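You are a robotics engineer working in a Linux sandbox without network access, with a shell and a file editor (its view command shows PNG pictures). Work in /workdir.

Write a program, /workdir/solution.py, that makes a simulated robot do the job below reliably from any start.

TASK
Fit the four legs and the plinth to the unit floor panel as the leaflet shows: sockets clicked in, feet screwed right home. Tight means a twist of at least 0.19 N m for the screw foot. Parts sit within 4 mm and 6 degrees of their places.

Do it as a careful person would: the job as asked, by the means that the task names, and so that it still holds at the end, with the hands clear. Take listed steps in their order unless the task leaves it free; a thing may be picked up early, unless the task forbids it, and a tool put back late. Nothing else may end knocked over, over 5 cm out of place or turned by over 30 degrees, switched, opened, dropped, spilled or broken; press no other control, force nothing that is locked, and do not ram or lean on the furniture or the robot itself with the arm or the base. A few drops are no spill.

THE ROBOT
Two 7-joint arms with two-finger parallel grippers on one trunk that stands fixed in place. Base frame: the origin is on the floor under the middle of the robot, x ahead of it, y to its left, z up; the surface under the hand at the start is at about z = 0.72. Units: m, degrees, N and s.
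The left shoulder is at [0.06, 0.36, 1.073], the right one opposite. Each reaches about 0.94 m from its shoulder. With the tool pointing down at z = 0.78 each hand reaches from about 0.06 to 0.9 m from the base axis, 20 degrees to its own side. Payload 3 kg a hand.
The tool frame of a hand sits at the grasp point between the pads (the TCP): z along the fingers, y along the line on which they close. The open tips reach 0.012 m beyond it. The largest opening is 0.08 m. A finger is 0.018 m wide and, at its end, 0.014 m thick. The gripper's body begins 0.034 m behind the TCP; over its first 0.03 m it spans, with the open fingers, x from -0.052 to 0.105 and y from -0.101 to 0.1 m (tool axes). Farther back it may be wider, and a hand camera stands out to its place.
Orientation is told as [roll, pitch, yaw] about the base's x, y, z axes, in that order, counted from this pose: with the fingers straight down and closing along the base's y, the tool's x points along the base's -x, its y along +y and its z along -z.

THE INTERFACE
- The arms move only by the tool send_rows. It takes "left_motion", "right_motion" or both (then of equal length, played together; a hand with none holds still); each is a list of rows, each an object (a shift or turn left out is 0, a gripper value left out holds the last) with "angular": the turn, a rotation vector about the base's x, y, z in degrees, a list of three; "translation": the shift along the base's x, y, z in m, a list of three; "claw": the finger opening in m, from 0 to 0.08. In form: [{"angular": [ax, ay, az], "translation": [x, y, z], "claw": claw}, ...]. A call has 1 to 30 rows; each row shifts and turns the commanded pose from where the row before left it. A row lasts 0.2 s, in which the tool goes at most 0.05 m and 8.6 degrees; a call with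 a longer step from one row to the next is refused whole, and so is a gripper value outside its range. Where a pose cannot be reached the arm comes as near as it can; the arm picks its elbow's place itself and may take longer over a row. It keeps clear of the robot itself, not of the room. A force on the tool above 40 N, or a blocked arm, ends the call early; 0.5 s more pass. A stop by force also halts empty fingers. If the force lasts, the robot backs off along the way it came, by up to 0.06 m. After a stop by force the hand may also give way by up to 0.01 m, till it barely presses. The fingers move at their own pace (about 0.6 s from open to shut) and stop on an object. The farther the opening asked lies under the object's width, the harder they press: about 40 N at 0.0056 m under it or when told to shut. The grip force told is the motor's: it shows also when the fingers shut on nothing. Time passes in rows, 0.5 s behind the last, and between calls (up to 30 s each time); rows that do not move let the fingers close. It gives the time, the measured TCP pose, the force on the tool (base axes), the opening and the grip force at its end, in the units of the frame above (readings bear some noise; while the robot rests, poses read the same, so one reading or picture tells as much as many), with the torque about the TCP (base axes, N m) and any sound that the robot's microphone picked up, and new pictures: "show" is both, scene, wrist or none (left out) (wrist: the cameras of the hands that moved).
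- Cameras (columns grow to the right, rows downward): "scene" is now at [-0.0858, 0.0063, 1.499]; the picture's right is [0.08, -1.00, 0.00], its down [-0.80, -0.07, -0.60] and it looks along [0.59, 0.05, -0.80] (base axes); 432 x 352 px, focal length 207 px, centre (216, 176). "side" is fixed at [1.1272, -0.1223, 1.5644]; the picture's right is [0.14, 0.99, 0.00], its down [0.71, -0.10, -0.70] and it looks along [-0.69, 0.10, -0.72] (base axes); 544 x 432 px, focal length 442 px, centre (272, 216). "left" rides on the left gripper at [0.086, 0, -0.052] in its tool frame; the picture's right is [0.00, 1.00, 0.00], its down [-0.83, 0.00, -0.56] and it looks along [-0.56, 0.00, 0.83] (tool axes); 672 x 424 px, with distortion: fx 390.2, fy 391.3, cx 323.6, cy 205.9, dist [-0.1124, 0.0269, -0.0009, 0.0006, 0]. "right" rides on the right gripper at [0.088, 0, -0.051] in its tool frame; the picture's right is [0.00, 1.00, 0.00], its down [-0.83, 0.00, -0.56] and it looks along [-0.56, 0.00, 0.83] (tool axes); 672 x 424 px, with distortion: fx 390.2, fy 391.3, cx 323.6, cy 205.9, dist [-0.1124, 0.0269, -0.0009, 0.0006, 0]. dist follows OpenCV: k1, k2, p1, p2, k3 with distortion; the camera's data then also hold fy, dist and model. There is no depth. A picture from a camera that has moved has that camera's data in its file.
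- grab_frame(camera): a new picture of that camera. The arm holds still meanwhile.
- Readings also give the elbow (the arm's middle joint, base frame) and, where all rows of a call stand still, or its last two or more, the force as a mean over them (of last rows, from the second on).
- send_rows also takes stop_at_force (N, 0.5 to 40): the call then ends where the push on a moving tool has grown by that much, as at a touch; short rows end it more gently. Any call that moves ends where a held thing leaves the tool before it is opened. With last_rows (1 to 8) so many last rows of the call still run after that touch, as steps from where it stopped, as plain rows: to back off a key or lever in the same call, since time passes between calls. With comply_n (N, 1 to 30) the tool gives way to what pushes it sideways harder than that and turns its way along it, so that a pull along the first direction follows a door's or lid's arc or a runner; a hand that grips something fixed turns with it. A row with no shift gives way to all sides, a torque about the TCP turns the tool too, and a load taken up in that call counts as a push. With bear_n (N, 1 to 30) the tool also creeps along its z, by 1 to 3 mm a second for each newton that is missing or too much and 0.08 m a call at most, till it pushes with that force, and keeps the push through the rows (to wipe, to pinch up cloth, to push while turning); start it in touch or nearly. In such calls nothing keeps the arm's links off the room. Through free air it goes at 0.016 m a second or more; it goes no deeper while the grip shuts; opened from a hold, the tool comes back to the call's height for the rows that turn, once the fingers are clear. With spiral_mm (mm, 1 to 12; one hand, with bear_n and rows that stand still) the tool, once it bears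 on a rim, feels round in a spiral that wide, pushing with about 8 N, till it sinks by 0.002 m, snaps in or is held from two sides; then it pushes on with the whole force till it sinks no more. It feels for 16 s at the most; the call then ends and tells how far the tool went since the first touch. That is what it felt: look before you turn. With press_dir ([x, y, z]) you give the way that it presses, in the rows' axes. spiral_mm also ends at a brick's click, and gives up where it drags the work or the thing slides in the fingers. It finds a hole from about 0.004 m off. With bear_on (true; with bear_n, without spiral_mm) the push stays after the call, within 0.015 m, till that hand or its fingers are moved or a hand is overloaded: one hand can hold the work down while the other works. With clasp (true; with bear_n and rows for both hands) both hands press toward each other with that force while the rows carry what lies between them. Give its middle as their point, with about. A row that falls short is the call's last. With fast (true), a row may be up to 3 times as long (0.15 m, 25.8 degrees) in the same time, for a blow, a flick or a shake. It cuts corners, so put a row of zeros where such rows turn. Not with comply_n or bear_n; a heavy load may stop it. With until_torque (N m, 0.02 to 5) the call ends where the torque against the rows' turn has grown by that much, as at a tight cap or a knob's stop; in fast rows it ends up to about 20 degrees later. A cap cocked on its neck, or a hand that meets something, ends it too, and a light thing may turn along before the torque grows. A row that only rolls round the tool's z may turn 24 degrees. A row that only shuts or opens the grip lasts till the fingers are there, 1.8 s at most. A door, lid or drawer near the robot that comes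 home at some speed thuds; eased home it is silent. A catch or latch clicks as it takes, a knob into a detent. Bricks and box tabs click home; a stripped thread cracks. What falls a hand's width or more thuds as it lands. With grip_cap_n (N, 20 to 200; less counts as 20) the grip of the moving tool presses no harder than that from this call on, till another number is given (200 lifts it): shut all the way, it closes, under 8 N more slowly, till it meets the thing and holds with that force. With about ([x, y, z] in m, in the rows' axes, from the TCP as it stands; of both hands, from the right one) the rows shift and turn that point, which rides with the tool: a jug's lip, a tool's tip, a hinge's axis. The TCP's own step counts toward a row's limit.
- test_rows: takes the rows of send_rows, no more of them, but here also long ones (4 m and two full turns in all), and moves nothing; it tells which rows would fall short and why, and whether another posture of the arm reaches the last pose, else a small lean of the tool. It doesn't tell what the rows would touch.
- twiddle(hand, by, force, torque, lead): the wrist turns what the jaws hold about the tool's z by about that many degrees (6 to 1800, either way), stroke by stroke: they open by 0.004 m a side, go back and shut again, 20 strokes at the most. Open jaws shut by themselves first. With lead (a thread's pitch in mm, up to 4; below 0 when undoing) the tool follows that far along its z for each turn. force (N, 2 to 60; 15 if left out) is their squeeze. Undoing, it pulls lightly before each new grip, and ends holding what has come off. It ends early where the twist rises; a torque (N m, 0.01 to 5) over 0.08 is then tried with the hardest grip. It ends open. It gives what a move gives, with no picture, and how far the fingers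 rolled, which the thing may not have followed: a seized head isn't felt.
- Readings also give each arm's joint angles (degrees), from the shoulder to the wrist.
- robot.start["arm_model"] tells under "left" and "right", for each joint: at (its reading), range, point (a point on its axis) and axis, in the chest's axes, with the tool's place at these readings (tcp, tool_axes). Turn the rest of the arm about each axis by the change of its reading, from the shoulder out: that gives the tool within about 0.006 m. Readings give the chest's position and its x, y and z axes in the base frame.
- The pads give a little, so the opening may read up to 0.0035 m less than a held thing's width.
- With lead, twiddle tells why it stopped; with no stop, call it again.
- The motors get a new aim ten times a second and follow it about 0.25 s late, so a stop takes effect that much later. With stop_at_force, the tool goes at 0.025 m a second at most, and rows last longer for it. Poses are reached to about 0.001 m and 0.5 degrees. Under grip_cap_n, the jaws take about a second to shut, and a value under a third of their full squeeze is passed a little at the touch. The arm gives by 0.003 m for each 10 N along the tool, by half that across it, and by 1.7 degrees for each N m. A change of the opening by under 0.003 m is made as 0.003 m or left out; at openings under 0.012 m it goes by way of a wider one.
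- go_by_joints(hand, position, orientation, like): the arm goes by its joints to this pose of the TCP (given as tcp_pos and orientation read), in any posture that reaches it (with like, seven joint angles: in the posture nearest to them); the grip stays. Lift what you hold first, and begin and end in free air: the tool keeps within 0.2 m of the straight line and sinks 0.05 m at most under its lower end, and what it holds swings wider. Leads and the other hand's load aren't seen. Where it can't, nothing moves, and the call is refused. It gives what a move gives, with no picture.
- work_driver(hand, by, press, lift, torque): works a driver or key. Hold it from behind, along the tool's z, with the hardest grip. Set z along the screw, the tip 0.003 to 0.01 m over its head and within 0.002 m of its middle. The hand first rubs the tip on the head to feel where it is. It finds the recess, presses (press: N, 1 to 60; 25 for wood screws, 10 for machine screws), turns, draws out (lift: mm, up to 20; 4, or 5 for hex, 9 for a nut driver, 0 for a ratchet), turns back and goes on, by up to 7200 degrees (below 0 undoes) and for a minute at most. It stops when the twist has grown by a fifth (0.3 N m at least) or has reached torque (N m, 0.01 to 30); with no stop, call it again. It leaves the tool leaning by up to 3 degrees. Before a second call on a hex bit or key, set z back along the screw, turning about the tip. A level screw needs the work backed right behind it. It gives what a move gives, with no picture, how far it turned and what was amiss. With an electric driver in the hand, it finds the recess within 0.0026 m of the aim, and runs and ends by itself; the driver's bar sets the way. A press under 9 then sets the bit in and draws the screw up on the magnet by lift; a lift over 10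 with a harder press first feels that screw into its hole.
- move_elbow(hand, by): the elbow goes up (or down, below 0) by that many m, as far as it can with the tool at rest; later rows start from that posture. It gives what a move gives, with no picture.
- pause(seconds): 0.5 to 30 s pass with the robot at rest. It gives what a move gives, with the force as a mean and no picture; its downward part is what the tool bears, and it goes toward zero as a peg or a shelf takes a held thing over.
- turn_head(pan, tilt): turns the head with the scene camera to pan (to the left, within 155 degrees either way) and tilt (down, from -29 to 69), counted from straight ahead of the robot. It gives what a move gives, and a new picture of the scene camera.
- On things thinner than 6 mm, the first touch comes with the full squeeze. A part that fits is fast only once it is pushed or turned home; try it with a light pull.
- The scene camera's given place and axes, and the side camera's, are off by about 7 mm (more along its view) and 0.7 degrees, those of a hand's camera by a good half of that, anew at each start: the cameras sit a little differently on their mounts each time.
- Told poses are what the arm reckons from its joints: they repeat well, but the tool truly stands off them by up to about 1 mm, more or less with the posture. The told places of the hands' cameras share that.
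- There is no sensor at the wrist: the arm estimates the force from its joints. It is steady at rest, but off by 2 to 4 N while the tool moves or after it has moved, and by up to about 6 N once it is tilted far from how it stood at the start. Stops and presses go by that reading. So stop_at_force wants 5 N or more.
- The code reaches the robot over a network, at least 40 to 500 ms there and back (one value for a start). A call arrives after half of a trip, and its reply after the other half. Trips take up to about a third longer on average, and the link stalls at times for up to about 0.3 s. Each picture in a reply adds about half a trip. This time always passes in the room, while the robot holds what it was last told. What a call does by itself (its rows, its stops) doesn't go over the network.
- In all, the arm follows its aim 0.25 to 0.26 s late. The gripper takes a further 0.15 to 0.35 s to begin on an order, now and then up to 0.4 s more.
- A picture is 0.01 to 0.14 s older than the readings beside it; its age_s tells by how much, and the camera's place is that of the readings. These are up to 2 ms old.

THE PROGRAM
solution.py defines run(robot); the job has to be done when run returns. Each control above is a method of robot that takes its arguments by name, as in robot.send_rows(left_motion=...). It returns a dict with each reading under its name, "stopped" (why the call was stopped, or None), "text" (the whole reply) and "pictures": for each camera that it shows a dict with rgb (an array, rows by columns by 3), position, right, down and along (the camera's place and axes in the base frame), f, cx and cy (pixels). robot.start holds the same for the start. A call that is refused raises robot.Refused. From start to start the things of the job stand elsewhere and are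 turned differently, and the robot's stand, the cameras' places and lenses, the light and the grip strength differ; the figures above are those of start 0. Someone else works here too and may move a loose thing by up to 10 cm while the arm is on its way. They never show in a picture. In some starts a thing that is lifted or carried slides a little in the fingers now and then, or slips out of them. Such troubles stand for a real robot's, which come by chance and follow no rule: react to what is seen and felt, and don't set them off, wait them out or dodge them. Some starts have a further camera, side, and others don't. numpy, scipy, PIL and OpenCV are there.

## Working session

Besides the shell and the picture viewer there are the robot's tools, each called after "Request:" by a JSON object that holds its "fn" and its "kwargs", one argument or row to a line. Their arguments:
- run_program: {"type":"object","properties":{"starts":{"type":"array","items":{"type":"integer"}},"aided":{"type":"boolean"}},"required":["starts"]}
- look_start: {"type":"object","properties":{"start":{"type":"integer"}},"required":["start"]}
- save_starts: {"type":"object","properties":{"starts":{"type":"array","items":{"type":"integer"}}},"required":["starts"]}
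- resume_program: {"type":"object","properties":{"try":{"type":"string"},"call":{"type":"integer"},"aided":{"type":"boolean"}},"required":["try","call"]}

Start 0 reads:
t: 0.0
left_tcp_pos: [0.4802, 0.0694, 1.0184]
left_orientation: [0.0, 0.0, 0.0]
left_ft_force: [0.0, 0.0, 0.0]
left_torque: [0.0, 0.0, 0.0]
left_grip_width: 0.08
left_grip_force: 0.1
left_joint angles: [29.2, -2.7, 5.4, 130.0, 0.3, 52.7, 34.5]
left_elbow: [0.115, 0.3199, 1.392]
right_tcp_pos: [0.5251, -0.4031, 1.0808]
right_orientation: [0.0, 0.0, 0.0]
right_ft_force: [0.0, 0.0, 0.0]
right_torque: [0.0, 0.0, 0.0]
right_grip_width: 0.08
right_grip_force: 0.0
right_joint angles: [-5.1, -14.2, -0.2, 132.8, -0.1, 61.3, -5.2]
right_elbow: [0.063, -0.361, 1.4]
chest position: [0.0001, 0.0001, 1.073]
chest axes: [[1.0, 0.0, 0.0], [0.0, 1.0, 0.0], [0.0, 0.0, 1.0]]
head pan, tilt: [4.7, 53.5]
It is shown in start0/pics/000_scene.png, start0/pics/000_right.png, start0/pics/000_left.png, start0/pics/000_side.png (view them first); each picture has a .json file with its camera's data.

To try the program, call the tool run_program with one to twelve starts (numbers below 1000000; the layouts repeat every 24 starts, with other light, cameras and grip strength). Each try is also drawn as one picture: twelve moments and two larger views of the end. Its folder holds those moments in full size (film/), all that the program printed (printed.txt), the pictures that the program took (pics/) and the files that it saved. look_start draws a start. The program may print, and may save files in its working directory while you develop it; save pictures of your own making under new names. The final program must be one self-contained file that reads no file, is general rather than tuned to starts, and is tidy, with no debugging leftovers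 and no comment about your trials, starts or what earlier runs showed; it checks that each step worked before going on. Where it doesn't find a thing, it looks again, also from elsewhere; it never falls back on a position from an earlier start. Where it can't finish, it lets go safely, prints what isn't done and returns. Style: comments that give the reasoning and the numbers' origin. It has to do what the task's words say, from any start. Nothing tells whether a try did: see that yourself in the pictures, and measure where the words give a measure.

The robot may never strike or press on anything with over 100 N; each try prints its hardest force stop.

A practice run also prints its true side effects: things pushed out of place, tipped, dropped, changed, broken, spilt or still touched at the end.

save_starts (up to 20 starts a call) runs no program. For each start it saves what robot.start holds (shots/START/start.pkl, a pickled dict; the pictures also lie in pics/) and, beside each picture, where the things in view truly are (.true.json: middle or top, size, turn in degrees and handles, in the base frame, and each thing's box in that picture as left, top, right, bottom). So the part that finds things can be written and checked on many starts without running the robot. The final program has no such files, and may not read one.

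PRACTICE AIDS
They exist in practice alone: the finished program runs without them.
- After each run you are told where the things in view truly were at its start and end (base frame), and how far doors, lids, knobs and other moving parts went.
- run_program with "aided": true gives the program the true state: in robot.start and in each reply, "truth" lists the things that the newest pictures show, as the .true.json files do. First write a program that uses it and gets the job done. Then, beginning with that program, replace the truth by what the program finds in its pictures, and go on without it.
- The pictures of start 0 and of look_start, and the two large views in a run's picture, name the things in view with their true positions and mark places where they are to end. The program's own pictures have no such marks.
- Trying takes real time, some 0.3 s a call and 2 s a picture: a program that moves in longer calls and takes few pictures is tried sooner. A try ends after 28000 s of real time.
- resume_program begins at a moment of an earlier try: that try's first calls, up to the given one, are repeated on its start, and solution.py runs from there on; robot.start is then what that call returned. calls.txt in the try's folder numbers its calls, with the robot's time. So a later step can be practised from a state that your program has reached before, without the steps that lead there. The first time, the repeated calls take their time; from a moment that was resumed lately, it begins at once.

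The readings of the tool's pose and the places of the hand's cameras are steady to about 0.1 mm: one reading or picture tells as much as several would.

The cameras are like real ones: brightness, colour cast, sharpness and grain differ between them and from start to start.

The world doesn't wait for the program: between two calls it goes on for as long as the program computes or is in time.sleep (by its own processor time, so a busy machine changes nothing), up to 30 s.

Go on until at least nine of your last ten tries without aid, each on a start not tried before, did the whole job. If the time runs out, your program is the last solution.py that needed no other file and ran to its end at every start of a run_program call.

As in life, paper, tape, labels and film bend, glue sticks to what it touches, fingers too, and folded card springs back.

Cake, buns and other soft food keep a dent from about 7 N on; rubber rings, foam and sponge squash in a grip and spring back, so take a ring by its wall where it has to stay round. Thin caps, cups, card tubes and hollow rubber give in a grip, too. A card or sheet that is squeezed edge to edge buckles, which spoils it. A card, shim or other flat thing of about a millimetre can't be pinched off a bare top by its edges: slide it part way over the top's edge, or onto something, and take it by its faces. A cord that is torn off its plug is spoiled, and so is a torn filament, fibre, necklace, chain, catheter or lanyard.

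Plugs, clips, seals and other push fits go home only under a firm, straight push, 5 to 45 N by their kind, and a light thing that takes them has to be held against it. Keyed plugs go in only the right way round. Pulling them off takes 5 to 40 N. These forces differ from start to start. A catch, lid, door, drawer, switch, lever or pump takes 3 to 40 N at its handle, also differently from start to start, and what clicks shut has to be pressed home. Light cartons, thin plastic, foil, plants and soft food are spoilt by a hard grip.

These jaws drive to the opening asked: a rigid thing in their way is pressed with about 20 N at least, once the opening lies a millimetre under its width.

```bash
cd /workdir; ls -laR . | head -50; cat start0/pics/*.json; nproc; free -g; python3 -c "import cv2, scipy, numpy; print(cv2.__version__, scipy.__version__, numpy.__version__)"; pip list 2>/dev/null
```

```text
.:
total 16
drwxr-xr-x  4 agent agent 4096 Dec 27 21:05 .
drwxr-xr-x 22 root  root  4096 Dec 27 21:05 ..
drwxr-xr-x  2 agent agent 4096 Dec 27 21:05 pics
drwxr-xr-x  3 agent agent 4096 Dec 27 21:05 start0

./pics:
total 8
drwxr-xr-x 2 agent agent 4096 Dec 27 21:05 .
drwxr-xr-x 4 agent agent 4096 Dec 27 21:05 ..

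./start0:
total 12
drwxr-xr-x 3 agent agent 4096 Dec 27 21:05 .
drwxr-xr-x 4 agent agent 4096 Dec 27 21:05 ..
drwxr-xr-x 2 agent agent 4096 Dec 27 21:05 pics

./start0/pics:
total 1376
drwxr-xr-x 2 agent agent   4096 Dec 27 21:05 .
drwxr-xr-x 3 agent agent   4096 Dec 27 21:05 ..
-rw-r--r-- 1 agent agent    273 Jan  1  1970 000_left.json
-rw-r--r-- 1 agent agent 385027 Jan  1  1970 000_left.png
-rw-r--r-- 1 agent agent    276 Jan  1  1970 000_right.json
-rw-r--r-- 1 agent agent 371894 Jan  1  1970 000_right.png
-rw-r--r-- 1 agent agent    198 Jan  1  1970 000_scene.json
-rw-r--r-- 1 agent agent 253008 Jan  1  1970 000_scene.png
-rw-r--r-- 1 agent agent    198 Jan  1  1970 000_side.json
-rw-r--r-- 1 agent agent 368383 Jan  1  1970 000_side.png
{"position": [0.3939, 0.069, 1.0701], "right": [-0.0006, 1.0, 0.0001], "down": [0.8271, 0.0005, 0.5619], "along": [0.5619, 0.0005, -0.8271], "f": 390.2, "cx": 323.6, "cy": 205.9, "fy": 391.3, "dist": [-0.1124, 0.0269, -0.0009, 0.0006, 0], "model": "radial", "age_s": 0.086}{"position": [0.4378, -0.4037, 1.133], "right": [-0.0004, 1.0, -0.0003], "down": [0.8269, 0.0005, 0.5623], "along": [0.5623, -0.0001, -0.8269], "f": 390.2, "cx": 323.6, "cy": 205.9, "fy": 391.3, "dist": [-0.1124, 0.0269, -0.0009, 0.0006, 0], "model": "radial", "age_s": 0.097}{"position": [-0.0858, 0.0063, 1.499], "right": [0.0812, -0.9967, 0.0], "down": [-0.8009, -0.0652, -0.5952], "along": [0.5932, 0.0483, -0.8036], "f": 207.2, "cx": 216.0, "cy": 176.0, "age_s": 0.106}{"position": [1.1272, -0.1223, 1.5644], "right": [0.1441, 0.9896, 0.0], "down": [0.7089, -0.1032, -0.6977], "along": [-0.6904, 0.1005, -0.7164], "f": 442.2, "cx": 272.0, "cy": 216.0, "age_s": 0.095}2
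               total        used        free      shared  buff/cache   available
Mem:               3           0           3           0           0           3
Swap:              0           0           0
4.12.0 1.16.1 2.3.5
```

View /workdir/start0/pics/000_scene.png

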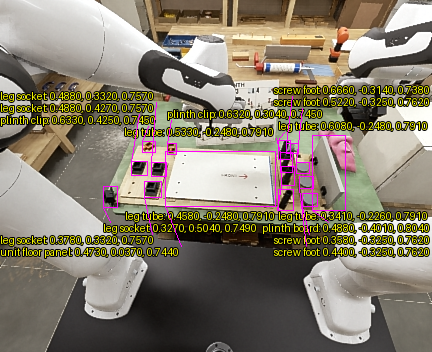

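View /workdir/start0/pics/000_right.png

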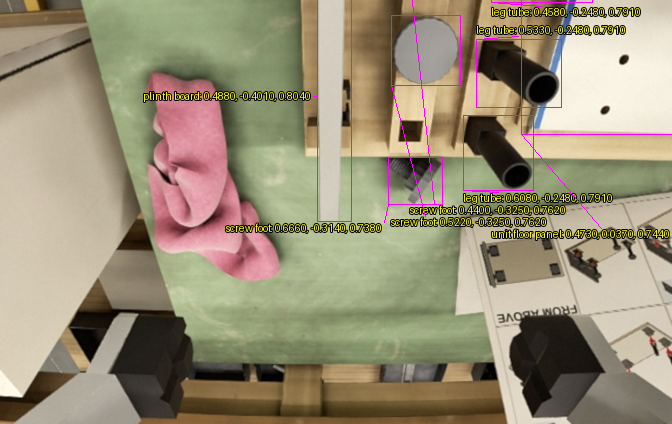

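View /workdir/start0/pics/000_left.png

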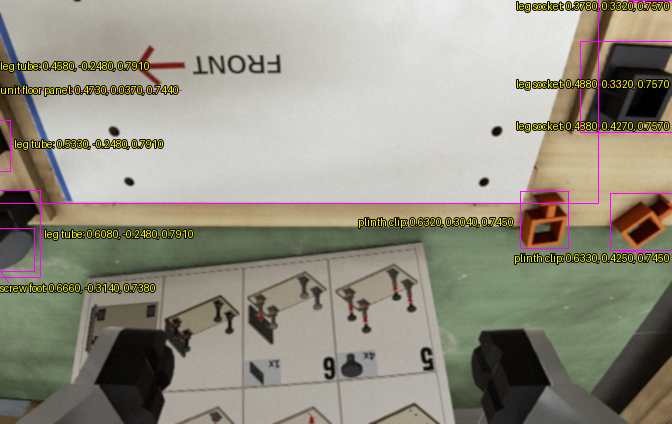

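View /workdir/start0/pics/000_side.png

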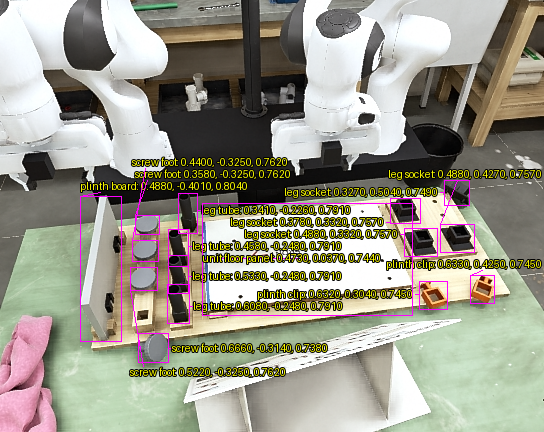

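Request:
{"fn": "save_starts", "kwargs": {
  "starts": [0,1,2,3,4,5,6,7,8,9,10,11]
}}

```text
shots/0: start.pkl, pics/000_scene.true.json, pics/000_right.true.json, pics/000_left.true.json, pics/000_side.true.json
shots/1: start.pkl, pics/000_scene.true.json, pics/000_right.true.json, pics/000_left.true.json, pics/000_side.true.json
shots/2: start.pkl, pics/000_scene.true.json, pics/000_right.true.json, pics/000_left.true.json, pics/000_side.true.json
shots/3: start.pkl, pics/000_scene.true.json, pics/000_right.true.json, pics/000_left.true.json, pics/000_side.true.json
shots/4: start.pkl, pics/000_scene.true.json, pics/000_right.true.json, pics/000_left.true.json, pics/000_side.true.json
shots/5: start.pkl, pics/000_scene.true.json, pics/000_right.true.json, pics/000_left.true.json, pics/000_side.true.json
shots/6: start.pkl, pics/000_scene.true.json, pics/000_right.true.json, pics/000_left.true.json, pics/000_side.true.json
shots/7: start.pkl, pics/000_scene.true.json, pics/000_right.true.json, pics/000_left.true.json, pics/000_side.true.json
shots/8: start.pkl, pics/000_scene.true.json, pics/000_right.true.json, pics/000_left.true.json, pics/000_side.true.json
shots/9: start.pkl, pics/000_scene.true.json, pics/000_right.true.json, pics/000_left.true.json, pics/000_side.true.json
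shots/10: start.pkl, pics/000_scene.true.json, pics/000_right.true.json, pics/000_left.true.json, pics/000_side.true.json
shots/11: start.pkl, pics/000_scene.true.json, pics/000_right.true.json, pics/000_left.true.json, pics/000_side.true.json
```

Request:
{"fn": "look_start", "kwargs": {
  "start": 1
}}

```text
t: 0.0
left_tcp_pos: [0.5765, 0.2741, 1.0457]
left_orientation: [0.0, 0.0, 0.0]
left_ft_force: [0.0, 0.0, 0.0]
left_torque: [0.0, 0.0, 0.0]
left_grip_width: 0.08
left_grip_force: 0.0
left_joint angles: [6.9, -2.5, 2.5, 125.5, 0.1, 57.1, 9.3]
left_elbow: [0.1282, 0.348, 1.3919]
right_tcp_pos: [0.536, -0.1985, 1.0221]
right_orientation: [0.0, 0.0, 0.0]
right_ft_force: [0.0, 0.0, 0.0]
right_torque: [0.0, 0.0, 0.0]
right_grip_width: 0.08
right_grip_force: 0.0
right_joint angles: [13.7, -4.3, 5.0, 131.3, 0.4, 53.0, 18.4]
right_elbow: [0.115, -0.339, 1.3941]
chest position: [-0.0001, -0.0, 1.0729]
chest axes: [[1.0, -0.0002, 0.0], [0.0002, 1.0, 0.0], [0.0, 0.0, 1.0]]
head pan, tilt: [9.3, 46.4]
pictures: runs/002_start1/pics/000_scene.png, runs/002_start1/pics/000_right.png, runs/002_start1/pics/000_left.png, runs/002_start1/pics/000_side.png
```

```bash
cd /workdir; ls shots/*/pics | head -40; cat shots/0/pics/000_scene.true.json | python3 -m json.tool --compact; python3 -c "
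import pickle
d=pickle.load(open('shots/0/start.pkl','rb'))
for k,v in d.items():
    if k=='pictures':
        for c,p in v.items(): print(c,{a:(b if a!='rgb' else b.shape) for a,b in p.items()})
    else: print(k,':',v)
"
```

```text
shots/0/pics:
000_left.json
000_left.png
000_left.true.json
000_right.json
000_right.png
000_right.true.json
000_scene.json
000_scene.png
000_scene.true.json
000_side.json
000_side.png
000_side.true.json

shots/1/pics:
000_left.json
000_left.png
000_left.true.json
000_right.json
000_right.png
000_right.true.json
000_scene.json
000_scene.png
000_scene.true.json
000_side.json
000_side.png
000_side.true.json

shots/10/pics:
000_left.json
000_left.png
000_left.true.json
000_right.json
000_right.png
000_right.true.json
000_scene.json
000_scene.png
000_scene.true.json
000_side.json
000_side.png
{"time_s":0.0,"things":[{"name":"leg tube","centre":[0.341,-0.226,0.791],"size":[0.028,0.028,0.112],"yaw":156.0,"tilt":0,"foot_top_z":[0.735,0.847],"box":[278,189,293,210]},{"name":"leg tube","centre":[0.458,-0.248,0.791],"size":[0.028,0.028,0.112],"yaw":-90.0,"tilt":0,"foot_top_z":[0.735,0.847],"box":[281,166,294,185]},{"name":"leg tube","centre":[0.533,-0.248,0.791],"size":[0.028,0.028,0.112],"yaw":-90.0,"tilt":0,"foot_top_z":[0.735,0.847],"box":[280,152,292,172]},{"name":"leg tube","centre":[0.608,-0.248,0.791],"size":[0.028,0.028,0.112],"yaw":-90.0,"tilt":0,"foot_top_z":[0.735,0.847],"box":[278,140,290,159]},{"name":"plinth clip","centre":[0.633,0.425,0.745],"size":[0.057,0.038,0.02],"yaw":141.0,"tilt":0,"foot_top_z":[0.735,0.755],"box":[142,141,155,152]},{"name":"plinth clip","centre":[0.632,0.304,0.745],"size":[0.057,0.038,0.02],"yaw":-172.0,"tilt":0,"foot_top_z":[0.735,0.755],"box":[167,143,176,154]},{"name":"plinth board","centre":[0.488,-0.401,0.804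],"size":[0.027,0.296,0.138],"yaw":-90.0,"tilt":0,"foot_top_z":[0.735,0.873],"box":[312,135,345,210]},{"name":"leg socket","centre":[0.327,0.504,0.749],"size":[0.056,0.076,0.041],"yaw":123.0,"tilt":58,"foot_top_z":[0.714,0.783],"box":[103,186,117,207]},{"name":"screw foot","centre":[0.358,-0.325,0.762],"size":[0.056,0.056,0.05],"yaw":-90.0,"tilt":0,"foot_top_z":[0.737,0.787],"box":[302,193,317,206]},{"name":"leg socket","centre":[0.378,0.332,0.757],"size":[0.056,0.076,0.041],"yaw":-90.0,"tilt":0,"foot_top_z":[0.737,0.778],"box":[144,181,161,197]},{"name":"screw foot","centre":[0.44,-0.325,0.762],"size":[0.056,0.056,0.05],"yaw":-90.0,"tilt":0,"foot_top_z":[0.737,0.787],"box":[299,176,313,188]},{"name":"leg socket","centre":[0.488,0.427,0.757],"size":[0.056,0.076,0.041],"yaw":-90.0,"tilt":0,"foot_top_z":[0.737,0.778],"box":[131,161,147,175]},{"name":"screw foot","centre":[0.522,-0.325,0.762],"size":[0.056,0.056,0.05],"yaw":-90.0,"tilt":0,"foot_top_z":[0.737,0.787],"box":[296,162,309,173]},{"name":"leg socket","centre":[0.488,0.332,0.757],"size":[0.056,0.076,0.041],"yaw":-90.0,"tilt":0,"foot_top_z":[0.737,0.778],"box":[151,162,166,176]},{"name":"screw foot","centre":[0.666,-0.314,0.738],"size":[0.056,0.056,0.05],"yaw":0.0,"tilt":64,"foot_top_z":[0.692,0.785],"box":[286,143,298,153]},{"name":"unit floor panel","centre":[0.473,0.037,0.744],"size":[0.46,0.264,0.018],"yaw":-90.0,"tilt":0,"foot_top_z":[0.735,0.753],"box":[165,151,275,206]}]}
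stopped : None
text : t: 0.0
left_tcp_pos: [0.4802, 0.0694, 1.0184]
left_orientation: [0.0, 0.0, 0.0]
left_ft_force: [0.0, 0.0, 0.0]
left_torque: [0.0, 0.0, 0.0]
left_grip_width: 0.08
left_grip_force: 0.1
left_joint angles: [29.2, -2.7, 5.4, 130.0, 0.3, 52.7, 34.5]
left_elbow: [0.115, 0.3199, 1.392]
right_tcp_pos: [0.5251, -0.4031, 1.0808]
right_orientation: [0.0, 0.0, 0.0]
right_ft_force: [0.0, 0.0, 0.0]
right_torque: [0.0, 0.0, 0.0]
right_grip_width: 0.08
right_grip_force: 0.0
right_joint angles: [-5.1, -14.2, -0.2, 132.8, -0.1, 61.3, -5.2]
right_elbow: [0.063, -0.361, 1.4]
chest position: [0.0001, 0.0001, 1.073]
chest axes: [[1.0, 0.0, 0.0], [0.0, 1.0, 0.0], [0.0, 0.0, 1.0]]
head pan, tilt: [4.7, 53.5]
t : 0.0
left_tcp_pos : [0.4802, 0.0694, 1.0184]
left_orientation : [0.0, 0.0, 0.0]
left_ft_force : [0.0, 0.0, 0.0]
left_torque : [0.0, 0.0, 0.0]
left_grip_width : 0.08
left_grip_force : 0.1
left_joint angles : [29.2, -2.7, 5.4, 130.0, 0.3, 52.7, 34.5]
left_elbow : [0.115, 0.3199, 1.392]
right_tcp_pos : [0.5251, -0.4031, 1.0808]
right_orientation : [0.0, 0.0, 0.0]
right_ft_force : [0.0, 0.0, 0.0]
right_torque : [0.0, 0.0, 0.0]
right_grip_width : 0.08
right_grip_force : 0.0
right_joint angles : [-5.1, -14.2, -0.2, 132.8, -0.1, 61.3, -5.2]
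right_elbow : [0.063, -0.361, 1.4]
chest position : [0.0001, 0.0001, 1.073]
chest axes : [[1.0, 0.0, 0.0], [0.0, 1.0, 0.0], [0.0, 0.0, 1.0]]
head pan, tilt : [4.7, 53.5]
scene {'position': array([-0.0858,  0.0063,  1.499 ]), 'right': array([ 0.0812, -0.9967,  0.    ]), 'down': array([-0.8009, -0.0652, -0.5952]), 'along': array([ 0.5932,  0.0483, -0.8036]), 'f': 207.2, 'cx': 216.0, 'cy': 176.0, 'age_s': 0.106, 'rgb': (352, 432, 3)}
right {'position': array([ 0.4378, -0.4037,  1.133 ]), 'right': array([-4.e-04,  1.e+00, -3.e-04]), 'down': array([8.269e-01, 5.000e-04, 5.623e-01]), 'along': array([ 5.623e-01, -1.000e-04, -8.269e-01]), 'f': 390.2, 'cx': 323.6, 'cy': 205.9, 'fy': 391.3, 'dist': array([-0.1124,  0.0269, -0.0009,  0.0006,  0.    ]), 'model': 'radial', 'age_s': 0.097, 'rgb': (424, 672, 3)}
left {'position': array([0.3939, 0.069 , 1.0701]), 'right': array([-6.e-04,  1.e+00,  1.e-04]), 'down': array([8.271e-01, 5.000e-04, 5.619e-01]), 'along': array([ 5.619e-01,  5.000e-04, -8.271e-01]), 'f': 390.2, 'cx': 323.6, 'cy': 205.9, 'fy': 391.3, 'dist': array([-0.1124,  0.0269, -0.0009,  0.0006,  0.    ]), 'model': 'radial', 'age_s': 0.086, 'rgb': (424, 672, 3)}
side {'position': array([ 1.1272, -0.1223,  1.5644]), 'right': array([0.1441, 0.9896, 0.    ]), 'down': array([ 0.7089, -0.1032, -0.6977]), 'along': array([-0.6904,  0.1005, -0.7164]), 'f': 442.2, 'cx': 272.0, 'cy': 216.0, 'age_s': 0.095, 'rgb': (432, 544, 3)}
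arm_model : {'left': {'at': [29.21, -2.68, 5.43, 129.99, 0.3, 52.69, 34.48], 'range': [[-164.0, 164.0], [-99.0, 99.0], [-164.0, 164.0], [6.0, 174.0], [-164.0, 164.0], [-33.0, 179.0], [-209.0, 119.0]], 'point': [[0.06, 0.36, 0.0], [0.06, 0.36, 0.0], [0.0471, 0.3672, 0.3157], [0.1149, 0.3203, 0.3195], [0.4078, 0.119, 0.1523], [0.4078, 0.119, 0.1523], [0.4803, 0.0692, 0.0453]], 'axis': [[0.0, 0.0, -1.0], [0.4879, 0.8729, 0.0], [0.0408, -0.0228, -0.9989], [0.5683, 0.8228, 0.0044], [-0.6558, 0.4498, 0.6063], [0.5657, 0.8246, 0.0003], [0.0, -0.0003, 1.0]], 'slides': [False, False, False, False, False, False, False], 'tcp': [0.4803, 0.0693, -0.0547], 'tool_axes': [[-1.0, -0.0004, 0.0], [-0.0004, 1.0, 0.0003], [0.0, 0.0003, -1.0]]}, 'right': {'at': [-5.05, -14.18, -0.22, 132.83, -0.07, 61.35, -5.25], 'range': [[-164.0, 164.0], [-99.0, 99.0], [-164.0, 164.0], [6.0, 174.0], [-164.0, 164.0], [-33.0, 179.0], [-209.0, 119.0]], 'point': [[0.06, -0.36, 0.0], [0.06, -0.36, 0.0], [-0.0171, -0.3532, 0.3064], [0.0625, -0.3605, 0.3266], [0.4375, -0.395, 0.2149], [0.4375, -0.395, 0.2149], [0.5251, -0.4031, 0.1079]], 'axis': [[0.0, 0.0, 1.0], [0.0881, 0.9961, 0.0], [-0.2441, 0.0216, 0.9695], [0.0918, 0.9958, 0.001], [0.874, -0.0801, -0.4794], [0.0912, 0.9958, -0.0001], [0.0002, -0.0001, -1.0]], 'slides': [False, False, False, False, False, False, False], 'tcp': [0.5252, -0.4031, 0.0079], 'tool_axes': [[-1.0, -0.0002, -0.0002], [-0.0002, 1.0, -0.0001], [0.0002, -0.0001, -1.0]]}}
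```

Request:
{"fn": "save_starts", "kwargs": {
  "starts": [12,13,14,15,16,17,18,19,20,21,22,23]
}}

```text
shots/12: start.pkl, pics/000_scene.true.json, pics/000_right.true.json, pics/000_left.true.json, pics/000_side.true.json
shots/13: start.pkl, pics/000_scene.true.json, pics/000_right.true.json, pics/000_left.true.json, pics/000_side.true.json
shots/14: start.pkl, pics/000_scene.true.json, pics/000_right.true.json, pics/000_left.true.json, pics/000_side.true.json
shots/15: start.pkl, pics/000_scene.true.json, pics/000_right.true.json, pics/000_left.true.json, pics/000_side.true.json
shots/16: start.pkl, pics/000_scene.true.json, pics/000_right.true.json, pics/000_left.true.json, pics/000_side.true.json
shots/17: start.pkl, pics/000_scene.true.json, pics/000_right.true.json, pics/000_left.true.json, pics/000_side.true.json
shots/18: start.pkl, pics/000_scene.true.json, pics/000_right.true.json, pics/000_left.true.json, pics/000_side.true.json
shots/19: start.pkl, pics/000_scene.true.json, pics/000_right.true.json, pics/000_left.true.json, pics/000_side.true.json
shots/20: start.pkl, pics/000_scene.true.json, pics/000_right.true.json, pics/000_left.true.json, pics/000_side.true.json
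shots/21: start.pkl, pics/000_scene.true.json, pics/000_right.true.json, pics/000_left.true.json, pics/000_side.true.json
shots/22: start.pkl, pics/000_scene.true.json, pics/000_right.true.json, pics/000_left.true.json, pics/000_side.true.json
shots/23: start.pkl, pics/000_scene.true.json, pics/000_right.true.json, pics/000_left.true.json, pics/000_side.true.json
```

```bash
cd /workdir; mkdir -p tmp; cat > tmp/ls.py <<'E'
import json,glob,pickle
for s in range(24):
    th={}
    for f in glob.glob(f'shots/{s}/pics/*.true.json'):
        for t in json.load(open(f))['things']:
            th[(t['name'],tuple(t['centre']))]=t
    d=pickle.load(open(f'shots/{s}/start.pkl','rb'))
    print('== start',s,list(d['pictures']),d['head pan, tilt'],d['left_tcp_pos'],d['right_tcp_pos'])
    for k in sorted(th):
        t=th[k]
        print('   ',t['name'],t['centre'],t['size'],t['yaw'],t['tilt'], {a:b for a,b in t.items() if a not in('name','centre','size','yaw','tilt','box','foot_top_z')} or '')
E
python3 tmp/ls.py | head -220
```

```text
== start 0 ['scene', 'right', 'left', 'side'] [4.7, 53.5] [0.4802, 0.0694, 1.0184] [0.5251, -0.4031, 1.0808]
    leg socket [0.327, 0.504, 0.749] [0.056, 0.076, 0.041] 123.0 58 
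    leg socket [0.378, 0.332, 0.757] [0.056, 0.076, 0.041] -90.0 0 
    leg socket [0.488, 0.332, 0.757] [0.056, 0.076, 0.041] -90.0 0 
    leg socket [0.488, 0.427, 0.757] [0.056, 0.076, 0.041] -90.0 0 
    leg tube [0.341, -0.226, 0.791] [0.028, 0.028, 0.112] 156.0 0 
    leg tube [0.458, -0.248, 0.791] [0.028, 0.028, 0.112] -90.0 0 
    leg tube [0.533, -0.248, 0.791] [0.028, 0.028, 0.112] -90.0 0 
    leg tube [0.608, -0.248, 0.791] [0.028, 0.028, 0.112] -90.0 0 
    plinth board [0.488, -0.401, 0.804] [0.027, 0.296, 0.138] -90.0 0 
    plinth clip [0.632, 0.304, 0.745] [0.057, 0.038, 0.02] -172.0 0 
    plinth clip [0.633, 0.425, 0.745] [0.057, 0.038, 0.02] 141.0 0 
    screw foot [0.358, -0.325, 0.762] [0.056, 0.056, 0.05] -90.0 0 
    screw foot [0.44, -0.325, 0.762] [0.056, 0.056, 0.05] -90.0 0 
    screw foot [0.522, -0.325, 0.762] [0.056, 0.056, 0.05] -90.0 0 
    screw foot [0.666, -0.314, 0.738] [0.056, 0.056, 0.05] 0.0 64 
    unit floor panel [0.473, 0.037, 0.744] [0.46, 0.264, 0.018] -90.0 0 
== start 1 ['scene', 'right', 'left', 'side'] [9.3, 46.4] [0.5765, 0.2741, 1.0457] [0.536, -0.1985, 1.0221]
    leg socket [0.549, 0.637, 0.748] [0.056, 0.076, 0.041] -127.0 25 
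    leg socket [0.578, 0.482, 0.757] [0.056, 0.076, 0.041] -90.0 0 
    leg socket [0.688, 0.482, 0.757] [0.056, 0.076, 0.041] -90.0 0 
    leg socket [0.688, 0.577, 0.757] [0.056, 0.076, 0.041] -90.0 0 
    leg tube [0.528, -0.098, 0.791] [0.028, 0.028, 0.112] -58.0 0 
    leg tube [0.583, -0.098, 0.791] [0.028, 0.028, 0.112] -90.0 0 
    leg tube [0.658, -0.098, 0.791] [0.028, 0.028, 0.112] -90.0 0 
    leg tube [0.733, -0.098, 0.791] [0.028, 0.028, 0.112] -90.0 0 
    plinth board [0.688, -0.252, 0.804] [0.027, 0.296, 0.138] -90.0 0 
    plinth clip [0.829, 0.638, 0.744] [0.057, 0.038, 0.02] -167.0 27 
    plinth clip [0.839, 0.449, 0.745] [0.057, 0.038, 0.02] -91.0 0 
    screw foot [0.511, -0.195, 0.76] [0.056, 0.056, 0.05] -176.0 0 
    screw foot [0.64, -0.175, 0.762] [0.056, 0.056, 0.05] -90.0 0 
    screw foot [0.722, -0.175, 0.762] [0.056, 0.056, 0.05] -90.0 0 
    screw foot [0.804, -0.175, 0.762] [0.056, 0.056, 0.05] -90.0 0 
    unit floor panel [0.673, 0.187, 0.744] [0.46, 0.264, 0.018] -90.0 0 
== start 2 ['scene', 'right', 'left', 'side'] [3.8, 47.7] [0.5772, 0.105, 0.98] [0.4861, -0.3379, 1.0491]
    leg socket [0.528, 0.382, 0.757] [0.056, 0.076, 0.041] -90.0 0 
    leg socket [0.528, 0.477, 0.757] [0.056, 0.076, 0.041] -90.0 0 
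    leg socket [0.638, 0.382, 0.757] [0.056, 0.076, 0.041] -90.0 0 
    leg socket [0.638, 0.477, 0.757] [0.056, 0.076, 0.041] -90.0 0 
    leg tube [0.492, -0.172, 0.791] [0.028, 0.028, 0.112] 79.0 0 
    leg tube [0.608, -0.198, 0.791] [0.028, 0.028, 0.112] -90.0 0 
    leg tube [0.683, -0.198, 0.791] [0.028, 0.028, 0.112] -90.0 0 
    leg tube [0.871, -0.159, 0.734] [0.028, 0.028, 0.112] 2.0 90 
    plinth board [0.638, -0.351, 0.804] [0.027, 0.296, 0.138] -90.0 0 
    plinth clip [0.773, 0.364, 0.745] [0.057, 0.038, 0.02] -67.0 0 
    plinth clip [0.808, 0.482, 0.742] [0.057, 0.038, 0.02] 153.0 22 
    screw foot [0.508, -0.275, 0.762] [0.056, 0.056, 0.05] -90.0 0 
    screw foot [0.59, -0.275, 0.762] [0.056, 0.056, 0.05] -90.0 0 
    screw foot [0.672, -0.275, 0.762] [0.056, 0.056, 0.05] -90.0 0 
    screw foot [0.763, -0.226, 0.758] [0.056, 0.056, 0.05] 146.0 47 
    unit floor panel [0.623, 0.087, 0.744] [0.46, 0.264, 0.018] -90.0 0 
== start 3 ['scene', 'right', 'left', 'side'] [2.6, 51.9] [0.6184, 0.0237, 0.9942] [0.377, -0.3603, 1.05]
    leg socket [0.328, 0.493, 0.748] [0.056, 0.076, 0.041] 152.0 24 
    leg socket [0.378, 0.332, 0.757] [0.056, 0.076, 0.041] -90.0 0 
    leg socket [0.488, 0.332, 0.757] [0.056, 0.076, 0.041] -90.0 0 
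    leg socket [0.498, 0.509, 0.74] [0.056, 0.076, 0.041] -92.0 24 
    leg tube [0.316, -0.234, 0.791] [0.028, 0.028, 0.112] 178.0 0 
    leg tube [0.458, -0.248, 0.791] [0.028, 0.028, 0.112] -90.0 0 
    leg tube [0.533, -0.248, 0.791] [0.028, 0.028, 0.112] -90.0 0 
    leg tube [0.608, -0.248, 0.791] [0.028, 0.028, 0.112] -90.0 0 
    plinth board [0.488, -0.401, 0.804] [0.027, 0.296, 0.138] -90.0 0 
    plinth clip [0.619, 0.501, 0.74] [0.057, 0.038, 0.02] -23.0 22 
    plinth clip [0.649, 0.371, 0.745] [0.057, 0.038, 0.02] 32.0 0 
    screw foot [0.315, -0.291, 0.76] [0.056, 0.056, 0.05] -90.0 0 
    screw foot [0.44, -0.325, 0.762] [0.056, 0.056, 0.05] -90.0 0 
    screw foot [0.522, -0.325, 0.762] [0.056, 0.056, 0.05] -90.0 0 
    screw foot [0.604, -0.325, 0.762] [0.056, 0.056, 0.05] -90.0 0 
    unit legs leaflet [0.803, 0.017, 0.853] [0.42, 0.193, 0.265] -91.0 0 
== start 4 ['scene', 'right', 'left', 'side'] [10.0, 49.9] [0.5728, 0.1933, 1.0839] [0.5946, -0.2429, 1.0514]
    leg socket [0.528, 0.432, 0.757] [0.056, 0.076, 0.041] -90.0 0 
    leg socket [0.528, 0.527, 0.757] [0.056, 0.076, 0.041] -90.0 0 
    leg socket [0.638, 0.432, 0.757] [0.056, 0.076, 0.041] -90.0 0 
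    leg socket [0.638, 0.527, 0.757] [0.056, 0.076, 0.041] -90.0 0 
    leg tube [0.461, -0.151, 0.791] [0.028, 0.028, 0.112] -114.0 0 
    leg tube [0.608, -0.148, 0.791] [0.028, 0.028, 0.112] -90.0 0 
    leg tube [0.683, -0.148, 0.791] [0.028, 0.028, 0.112] -90.0 0 
    leg tube [0.758, -0.148, 0.791] [0.028, 0.028, 0.112] -90.0 0 
    plinth board [0.638, -0.302, 0.804] [0.027, 0.296, 0.138] -90.0 0 
    plinth clip [0.746, 0.607, 0.737] [0.057, 0.038, 0.02] -173.0 25 
    plinth clip [0.785, 0.441, 0.745] [0.057, 0.038, 0.02] -101.0 0 
    screw foot [0.508, -0.225, 0.762] [0.056, 0.056, 0.05] -90.0 0 
    screw foot [0.59, -0.225, 0.762] [0.056, 0.056, 0.05] -90.0 0 
    screw foot [0.672, -0.225, 0.762] [0.056, 0.056, 0.05] -90.0 0 
    screw foot [0.906, -0.218, 0.745] [0.056, 0.056, 0.05] -109.0 180 
    unit floor panel [0.623, 0.137, 0.744] [0.46, 0.264, 0.018] -90.0 0 
== start 5 ['scene', 'right', 'left', 'side'] [2.7, 38.2] [0.5173, 0.1229, 0.9856] [0.5032, -0.3036, 1.0639]
    leg socket [0.463, 0.514, 0.749] [0.056, 0.076, 0.041] -67.0 25 
    leg socket [0.528, 0.382, 0.757] [0.056, 0.076, 0.041] -90.0 0 
    leg socket [0.606, 0.574, 0.745] [0.056, 0.076, 0.041] -104.0 108 
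    leg socket [0.638, 0.382, 0.757] [0.056, 0.076, 0.041] -90.0 0 
    leg tube [0.482, -0.18, 0.791] [0.028, 0.028, 0.112] 97.0 0 
    leg tube [0.608, -0.198, 0.791] [0.028, 0.028, 0.112] -90.0 0 
    leg tube [0.683, -0.198, 0.791] [0.028, 0.028, 0.112] -90.0 0 
    leg tube [0.758, -0.198, 0.791] [0.028, 0.028, 0.112] -90.0 0 
    plinth board [0.638, -0.352, 0.804] [0.027, 0.296, 0.138] -90.0 0 
    plinth clip [0.76, 0.507, 0.745] [0.057, 0.038, 0.02] -135.0 0 
    plinth clip [0.763, 0.371, 0.745] [0.057, 0.038, 0.02] 176.0 0 
    screw foot [0.485, -0.237, 0.76] [0.056, 0.056, 0.05] -1.0 0 
    screw foot [0.59, -0.275, 0.762] [0.056, 0.056, 0.05] -90.0 0 
    screw foot [0.672, -0.275, 0.762] [0.056, 0.056, 0.05] -90.0 0 
    screw foot [0.754, -0.275, 0.762] [0.056, 0.056, 0.05] -90.0 0 
    unit floor panel [0.623, 0.087, 0.744] [0.46, 0.264, 0.018] -90.0 0 
== start 6 ['scene', 'right', 'left', 'side'] [11.8, 56.0] [0.5601, 0.1623, 1.0228] [0.5077, -0.2773, 0.9971]
    leg socket [0.628, 0.432, 0.757] [0.056, 0.076, 0.041] -90.0 0 
    leg socket [0.628, 0.527, 0.757] [0.056, 0.076, 0.041] -90.0 0 
    leg socket [0.727, 0.609, 0.74] [0.056, 0.076, 0.041] 92.0 24 
    leg socket [0.738, 0.432, 0.757] [0.056, 0.076, 0.041] -90.0 0 
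    leg tube [0.633, -0.148, 0.791] [0.028, 0.028, 0.112] -90.0 0 
    leg tube [0.708, -0.148, 0.791] [0.028, 0.028, 0.112] -90.0 0 
    leg tube [0.783, -0.148, 0.791] [0.028, 0.028, 0.112] -90.0 0 
    leg tube [0.858, -0.148, 0.791] [0.028, 0.028, 0.112] -90.0 0 
    plinth board [0.738, -0.302, 0.804] [0.027, 0.296, 0.138] -90.0 0 
    plinth clip [0.817, 0.571, 0.745] [0.057, 0.038, 0.02] 18.0 0 
    plinth clip [0.84, 0.422, 0.745] [0.057, 0.038, 0.02] -26.0 0 
    screw foot [0.562, -0.148, 0.76] [0.056, 0.056, 0.05] -68.0 0 
    screw foot [0.608, -0.225, 0.762] [0.056, 0.056, 0.05] -90.0 0 
    screw foot [0.772, -0.225, 0.762] [0.056, 0.056, 0.05] -90.0 0 
    screw foot [0.89, -0.226, 0.761] [0.056, 0.056, 0.05] -6.0 5 
    unit floor panel [0.723, 0.137, 0.744] [0.46, 0.264, 0.018] -90.0 0 
== start 7 ['scene', 'right', 'left', 'side'] [17.8, 53.3] [0.5758, 0.2436, 1.0789] [0.5268, -0.2422, 1.0064]
    leg socket [0.39, 0.675, 0.745] [0.056, 0.076, 0.041] 104.0 108 
    leg socket [0.428, 0.482, 0.757] [0.056, 0.076, 0.041] -90.0 0 
    leg socket [0.538, 0.482, 0.757] [0.056, 0.076, 0.041] -90.0 0 
    leg socket [0.538, 0.577, 0.757] [0.056, 0.076, 0.041] -90.0 0 
    leg tube [0.376, -0.088, 0.791] [0.028, 0.028, 0.112] 117.0 0 
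    leg tube [0.433, -0.098, 0.791] [0.028, 0.028, 0.112] -90.0 0 
    leg tube [0.508, -0.098, 0.791] [0.028, 0.028, 0.112] -90.0 0 
    leg tube [0.79, -0.047, 0.734] [0.028, 0.028, 0.112] 100.0 90 
    plinth board [0.538, -0.252, 0.804] [0.027, 0.296, 0.138] -90.0 0 
    plinth clip [0.675, 0.575, 0.745] [0.057, 0.038, 0.02] 136.0 0 
    plinth clip [0.679, 0.499, 0.745] [0.057, 0.038, 0.02] -85.0 0 
    screw foot [0.408, -0.175, 0.762] [0.056, 0.056, 0.05] -90.0 0 
    screw foot [0.49, -0.175, 0.762] [0.056, 0.056, 0.05] -90.0 0 
    screw foot [0.582, -0.096, 0.76] [0.056, 0.056, 0.05] 157.0 0 
    screw foot [0.654, -0.175, 0.762] [0.056, 0.056, 0.05] -90.0 0 
    unit floor panel [0.523, 0.187, 0.744] [0.46, 0.264, 0.018] -90.0 0 
== start 8 ['scene', 'right', 'left', 'side'] [4.5, 43.2] [0.4781, 0.0818, 0.9994] [0.474, -0.2356, 1.0267]
    leg socket [0.523, 0.567, 0.745] [0.056, 0.076, 0.041] 98.0 108 
    leg socket [0.528, 0.382, 0.757] [0.056, 0.076, 0.041] -90.0 0 
    leg socket [0.638, 0.382, 0.757] [0.056, 0.076, 0.041] -90.0 0 
    leg socket [0.682, 0.531, 0.75] [0.056, 0.076, 0.041] 13.0 25 
    leg tube [0.463, -0.209, 0.791] [0.028, 0.028, 0.112] -89.0 0 
    leg tube [0.683, -0.198, 0.791] [0.028, 0.028, 0.112] -90.0 0 
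    leg tube [0.758, -0.198, 0.791] [0.028, 0.028, 0.112] -90.0 0 
    leg tube [0.879, -0.178, 0.734] [0.028, 0.028, 0.112] 84.0 90 
    plinth board [0.638, -0.352, 0.804] [0.027, 0.296, 0.138] -90.0 0 
    plinth clip [0.725, 0.368, 0.745] [0.057, 0.038, 0.02] 64.0 0 
    plinth clip [0.789, 0.49, 0.745] [0.057, 0.038, 0.02] -129.0 0 
    screw foot [0.471, -0.278, 0.761] [0.056, 0.056, 0.05] 92.0 6 
    screw foot [0.59, -0.275, 0.762] [0.056, 0.056, 0.05] -90.0 0 
    screw foot [0.672, -0.275, 0.762] [0.056, 0.056, 0.05] -90.0 0 
    screw foot [0.754, -0.275, 0.762] [0.056, 0.056, 0.05] -90.0 0 
    unit floor panel [0.623, 0.087, 0.744] [0.46, 0.264, 0.018] -90.0 0 
== start 9 ['scene', 'right', 'left', 'side'] [13.6, 50.8] [0.4926, 0.1919, 0.9927] [0.6201, -0.2669, 1.0013]
    leg socket [0.528, 0.482, 0.757] [0.056, 0.076, 0.041] -90.0 0 
    leg socket [0.528, 0.577, 0.757] [0.056, 0.076, 0.041] -90.0 0 
    leg socket [0.638, 0.482, 0.757] [0.056, 0.076, 0.041] -90.0 0 
    leg socket [0.708, 0.593, 0.755] [0.056, 0.076, 0.041] 153.0 24 
    leg tube [0.533, -0.098, 0.791] [0.028, 0.028, 0.112] -90.0 0 
    leg tube [0.608, -0.098, 0.791] [0.028, 0.028, 0.112] -90.0 0 
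    leg tube [0.683, -0.098, 0.791] [0.028, 0.028, 0.112] -90.0 0 
    leg tube [0.873, -0.061, 0.734] [0.028, 0.028, 0.112] -139.0 90 
    plinth board [0.638, -0.252, 0.804] [0.027, 0.296, 0.138] -90.0 0 
    plinth clip [0.752, 0.498, 0.745] [0.057, 0.038, 0.02] -93.0 0 
    plinth clip [0.804, 0.632, 0.738] [0.057, 0.038, 0.02] -41.0 29 
    screw foot [0.462, -0.128, 0.76] [0.056, 0.056, 0.05] -48.0 0 
    screw foot [0.59, -0.175, 0.762] [0.056, 0.056, 0.05] -90.0 0 
    screw foot [0.672, -0.175, 0.762] [0.056, 0.056, 0.05] -90.0 0 
    screw foot [0.754, -0.175, 0.762] [0.056, 0.056, 0.05] -90.0 0 
    unit floor panel [0.623, 0.187, 0.744] [0.46, 0.264, 0.018] -90.0 0 
== start 10 ['scene', 'right', 'left', 'side'] [5.3, 48.5] [0.6221, 0.1523, 1.0839] [0.4822, -0.2359, 1.0523]
    leg socket [0.528, 0.382, 0.757] [0.056, 0.076, 0.041] -90.0 0 
    leg socket [0.528, 0.477, 0.757] [0.056, 0.076, 0.041] -90.0 0 
    leg socket [0.638, 0.382, 0.757] [0.056, 0.076, 0.041] -90.0 0 
    leg socket [0.638, 0.477, 0.757] [0.056, 0.076, 0.041] -90.0 0 
    leg tube [0.489, -0.179, 0.791] [0.028, 0.028, 0.112] -83.0 0 
    leg tube [0.533, -0.198, 0.791] [0.028, 0.028, 0.112] -90.0 0 
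    leg tube [0.683, -0.198, 0.791] [0.028, 0.028, 0.112] -90.0 0 
    leg tube [0.758, -0.198, 0.791] [0.028, 0.028, 0.112] -90.0 0 
    plinth board [0.638, -0.352, 0.804] [0.027, 0.296, 0.138] -90.0 0 
    plinth clip [0.746, 0.477, 0.745] [0.057, 0.038, 0.02] -90.0 0 
    plinth clip [0.799, 0.343, 0.745] [0.057, 0.038, 0.02] 2.0 0 
    screw foot [0.466, -0.249, 0.76] [0.056, 0.056, 0.05] -87.0 0 
    screw foot [0.59, -0.275, 0.762] [0.056, 0.056, 0.05] -90.0 0 
    screw foot [0.672, -0.275, 0.762] [0.056, 0.056, 0.05] -90.0 0 
    screw foot [0.754, -0.275, 0.762] [0.056, 0.056, 0.05] -90.0 0 
    unit floor panel [0.623, 0.087, 0.744] [0.46, 0.264, 0.018] -90.0 0 
== start 11 ['scene', 'right', 'left', 'side'] [6.7, 54.7] [0.653, 0.1839, 1.0674] [0.4766, -0.4151, 0.9845]
    leg socket [0.328, 0.382, 0.757] [0.056, 0.076, 0.041] -90.0 0 
    leg socket [0.328, 0.477, 0.757] [0.056, 0.076, 0.041] -90.0 0 
    leg socket [0.421, 0.547, 0.748] [0.056, 0.076, 0.041] 179.0 17 
    leg socket [0.438, 0.382, 0.757] [0.056, 0.076, 0.041] -90.0 0 
    leg tube [0.333, -0.198, 0.791] [0.028, 0.028, 0.112] -90.0 0 
    leg tube [0.408, -0.198, 0.791] [0.028, 0.028, 0.112] -90.0 0 
    leg tube [0.483, -0.198, 0.791] [0.028, 0.028, 0.112] -90.0 0 
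    leg tube [0.691, -0.261, 0.734] [0.028, 0.028, 0.112] -168.0 90 
    plinth board [0.438, -0.351, 0.804] [0.027, 0.296, 0.138] -90.0 0 
    plinth clip [0.591, 0.405, 0.745] [0.057, 0.038, 0.02] -13.0 0 
    plinth clip [0.595, 0.487, 0.745] [0.057, 0.038, 0.02] 46.0 0 
    screw foot [0.308, -0.275, 0.762] [0.056, 0.056, 0.05] -90.0 0 
    screw foot [0.39, -0.275, 0.762] [0.056, 0.056, 0.05] -90.0 0 
    screw foot [0.472, -0.275, 0.762] [0.056, 0.056, 0.05] -90.0 0 
    screw foot [0.554, -0.275, 0.762] [0.056, 0.056, 0.05] -90.0 0 
    unit legs leaflet [0.764, 0.089, 0.853] [0.42, 0.193, 0.265] -102.0 0 
== start 12 ['scene', 'right', 'left', 'side'] [6.3, 49.8] [0.5071, 0.1211, 1.041] [0.5174, -0.352, 1.0267]
    leg socket [0.478, 0.382, 0.757] [0.056, 0.076, 0.041] -90.0 0 
    leg socket [0.478, 0.477, 0.757] [0.056, 0.076, 0.041] -90.0 0 
    leg socket [0.588, 0.382, 0.757] [0.056, 0.076, 0.041] -90.0 0 
    leg socket [0.624, 0.559, 0.74] [0.056, 0.076, 0.041] -98.0 24 
    leg tube [0.409, -0.209, 0.791] [0.028, 0.028, 0.112] 22.0 0 
    leg tube [0.483, -0.198, 0.791] [0.028, 0.028, 0.112] -90.0 0 
    leg tube [0.633, -0.198, 0.791] [0.028, 0.028, 0.112] -90.0 0 
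    leg tube [0.852, -0.125, 0.734] [0.028, 0.028, 0.112] -95.0 90 
    plinth board [0.588, -0.351, 0.804] [0.027, 0.296, 0.138] -90.0 0 
    plinth clip [0.692, 0.404, 0.745] [0.057, 0.038, 0.02] -90.0 0 
    plinth clip [0.696, 0.478, 0.745] [0.057, 0.038, 0.02] -90.0 0 
    screw foot [0.458, -0.275, 0.762] [0.056, 0.056, 0.05] -90.0 0 
    screw foot [0.54, -0.275, 0.762] [0.056, 0.056, 0.05] -90.0 0 
    screw foot [0.622, -0.275, 0.762] [0.056, 0.056, 0.05] -90.0 0 
    screw foot [0.826, -0.225, 0.745] [0.056, 0.056, 0.05] -130.0 180 Traceback (most recent call last):
  File "/workdir/tmp/ls.py", line 11, in <module>
    print('   ',t['name'],t['centre'],t['size'],t['yaw'],t['tilt'], {a:b for a,b in t.items() if a not in('name','centre','size','yaw','tilt','box','foot_top_z')} or '')
    ~~~~~^^^^^^^^^^^^^^^^^^^^^^^^^^^^^^^^^^^^^^^^^^^^^^^^^^^^^^^^^^^^^^^^^^^^^^^^^^^^^^^^^^^^^^^^^^^^^^^^^^^^^^^^^^^^^^^^^^^^^^^^^^^^^^^^^^^^^^^^^^^^^^^^^^^^^^^^^^^^^^^^
BrokenPipeError: [Errno 32] Broken pipe
```

```bash
cd /workdir; cat > tmp/ls2.py <<'E'
import json,glob,pickle
import numpy as np
for s in range(24):
    th={}
    for f in glob.glob(f'shots/{s}/pics/*.true.json'):
        for t in json.load(open(f))['things']:
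            th[(t['name'],tuple(t['centre']))]=t
    d=pickle.load(open(f'shots/{s}/start.pkl','rb'))
    pl=[t for t in th.values() if t['name']=='plinth board'][0]
    P=np.array(pl['centre'])+[-0.015,0.4385,0]
    out=[]
    for k in sorted(th):
        t=th[k]
        if t['name'] in('unit floor panel','plinth board'): continue
        if t['yaw']==-90 and t['tilt']==0 and t['name']!='plinth clip' and abs(t['centre'][2]-0.76)>0.001: continue
        c=np.array(t['centre'])
        out.append('%s(%d,%d,%d;%d,%d)'%(t['name'].split()[-1][:4],*np.round(1000*(c-P)[:2]),round(1000*c[2]),t['yaw'],t['tilt']))
    print(s,'side' in d['pictures'],len(th),np.round(P[:2],3),pl['yaw'],' '.join(out))
E
python3 tmp/ls2.py
```

```text
0 True 16 [0.473 0.037] -90.0 sock(-146,466,749;123,58) tube(-132,-263,791;156,0) clip(159,266,745;-172,0) clip(160,388,745;141,0) foot(193,-352,738;0,64)
1 True 16 [0.673 0.186] -90.0 sock(-124,450,748;-127,25) tube(-145,-284,791;-58,0) clip(156,452,744;-167,27) clip(166,262,745;-91,0) foot(-162,-382,760;-176,0)
2 True 16 [0.623 0.088] -90.0 tube(-131,-260,791;79,0) tube(248,-247,734;2,90) clip(150,276,745;-67,0) clip(185,394,742;153,22) foot(140,-314,758;146,47)
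3 True 16 [0.473 0.037] -90.0 sock(-145,456,748;152,24) sock(25,472,740;-92,24) tube(-157,-271,791;178,0) clip(146,464,740;-23,22) clip(176,334,745;32,0) foot(-158,-328,760;-90,0) leaf(330,-20,853;-91,0)
4 True 16 [0.623 0.136] -90.0 tube(-162,-288,791;-114,0) clip(123,470,737;-173,25) clip(162,304,745;-101,0) foot(283,-355,745;-109,180)
5 True 16 [0.623 0.087] -90.0 sock(-160,428,749;-67,25) sock(-17,487,745;-104,108) tube(-141,-266,791;97,0) clip(137,420,745;-135,0) clip(140,284,745;176,0) foot(-138,-324,760;-1,0)
6 True 16 [0.723 0.136] -90.0 sock(4,472,740;92,24) clip(94,434,745;18,0) clip(117,286,745;-26,0) foot(-161,-284,760;-68,0) foot(167,-363,761;-6,5)
7 True 16 [0.523 0.186] -90.0 sock(-133,489,745;104,108) tube(-147,-274,791;117,0) tube(267,-233,734;100,90) clip(152,388,745;136,0) clip(156,312,745;-85,0) foot(59,-282,760;157,0)
8 True 16 [0.623 0.087] -90.0 sock(-100,480,745;98,108) sock(59,444,750;13,25) tube(-160,-296,791;-89,0) tube(256,-264,734;84,90) clip(102,282,745;64,0) clip(166,403,745;-129,0) foot(-152,-365,761;92,6)
9 True 16 [0.623 0.186] -90.0 sock(85,406,755;153,24) tube(250,-248,734;-139,90) clip(129,312,745;-93,0) clip(181,446,738;-41,29) foot(-161,-314,760;-48,0)
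10 True 16 [0.623 0.087] -90.0 tube(-134,-266,791;-83,0) clip(123,390,745;-90,0) clip(176,256,745;2,0) foot(-157,-336,760;-87,0)
11 True 16 [0.423 0.088] -90.0 sock(-2,460,748;179,17) tube(268,-349,734;-168,90) clip(168,318,745;-13,0) clip(172,399,745;46,0) leaf(341,1,853;-102,0)
12 True 16 [0.573 0.088] -90.0 sock(51,472,740;-98,24) tube(-164,-296,791;22,0) tube(279,-213,734;-95,90) clip(119,316,745;-90,0) clip(123,390,745;-90,0) foot(253,-312,745;-130,180)
13 True 16 [0.623 0.087] -90.0 sock(-101,452,748;126,24) sock(-6,493,745;119,108) tube(-143,-292,791;72,0) clip(93,364,745;19,0) clip(179,392,744;150,27) foot(59,-280,760;-77,0)
14 True 16 [0.573 0.136] -90.0 sock(7,484,745;-97,108) tube(-145,-272,791;23,0) clip(103,433,745;51,0) clip(154,296,745;6,0)
15 True 16 [ 0.573 -0.014] -90.0 sock(35,484,745;81,108) tube(-162,-286,791;-157,0) clip(112,280,745;136,0) clip(139,430,745;-113,0) foot(-164,-366,760;-23,0)
16 True 16 [0.523 0.087] -90.0 sock(-149,466,749;123,58) tube(-140,-285,791;179,0) clip(130,282,745;47,0) clip(132,382,745;79,0) foot(201,-363,739;-62,64)
17 True 16 [ 0.523 -0.013] -90.0 sock(34,462,748;120,24) tube(-136,-282,791;4,0) clip(166,298,745;0,0) clip(192,378,738;-91,27) foot(167,-350,761;-154,7)
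18 True 16 [0.573 0.136] -90.0 sock(26,450,748;-126,25) tube(-154,-274,791;20,0) clip(136,440,745;83,0) clip(147,282,745;61,0)
19 True 16 [0.623 0.036] -90.0 tube(-152,-267,791;175,0) clip(113,450,745;129,0) clip(125,314,745;-92,0) foot(-162,-368,760;60,0)
20 True 16 [0.623 0.088] -90.0 tube(-135,-268,791;114,0) tube(255,-266,734;180,90) clip(139,424,745;-45,0) clip(175,252,745;-83,0) foot(-163,-340,760;63,0) foot(49,-324,760;169,0)
21 True 16 [0.623 0.087] -90.0 sock(-52,458,748;-131,24) sock(72,448,749;-1,20) tube(-157,-285,791;-141,0) clip(138,288,745;-34,0) clip(166,404,745;18,0)
22 True 16 [0.573 0.088] -90.0 sock(-118,458,748;162,20) sock(37,475,740;83,24) tube(-137,-284,791;93,0) clip(158,306,745;79,0) clip(185,387,742;141,21) foot(-10,-280,760;165,0) foot(206,-355,738;26,64)
23 True 16 [0.573 0.188] -90.0 sock(-143,482,745;86,108) clip(142,288,745;37,0) clip(180,440,742;-162,27) foot(-161,-340,760;-105,0)
```

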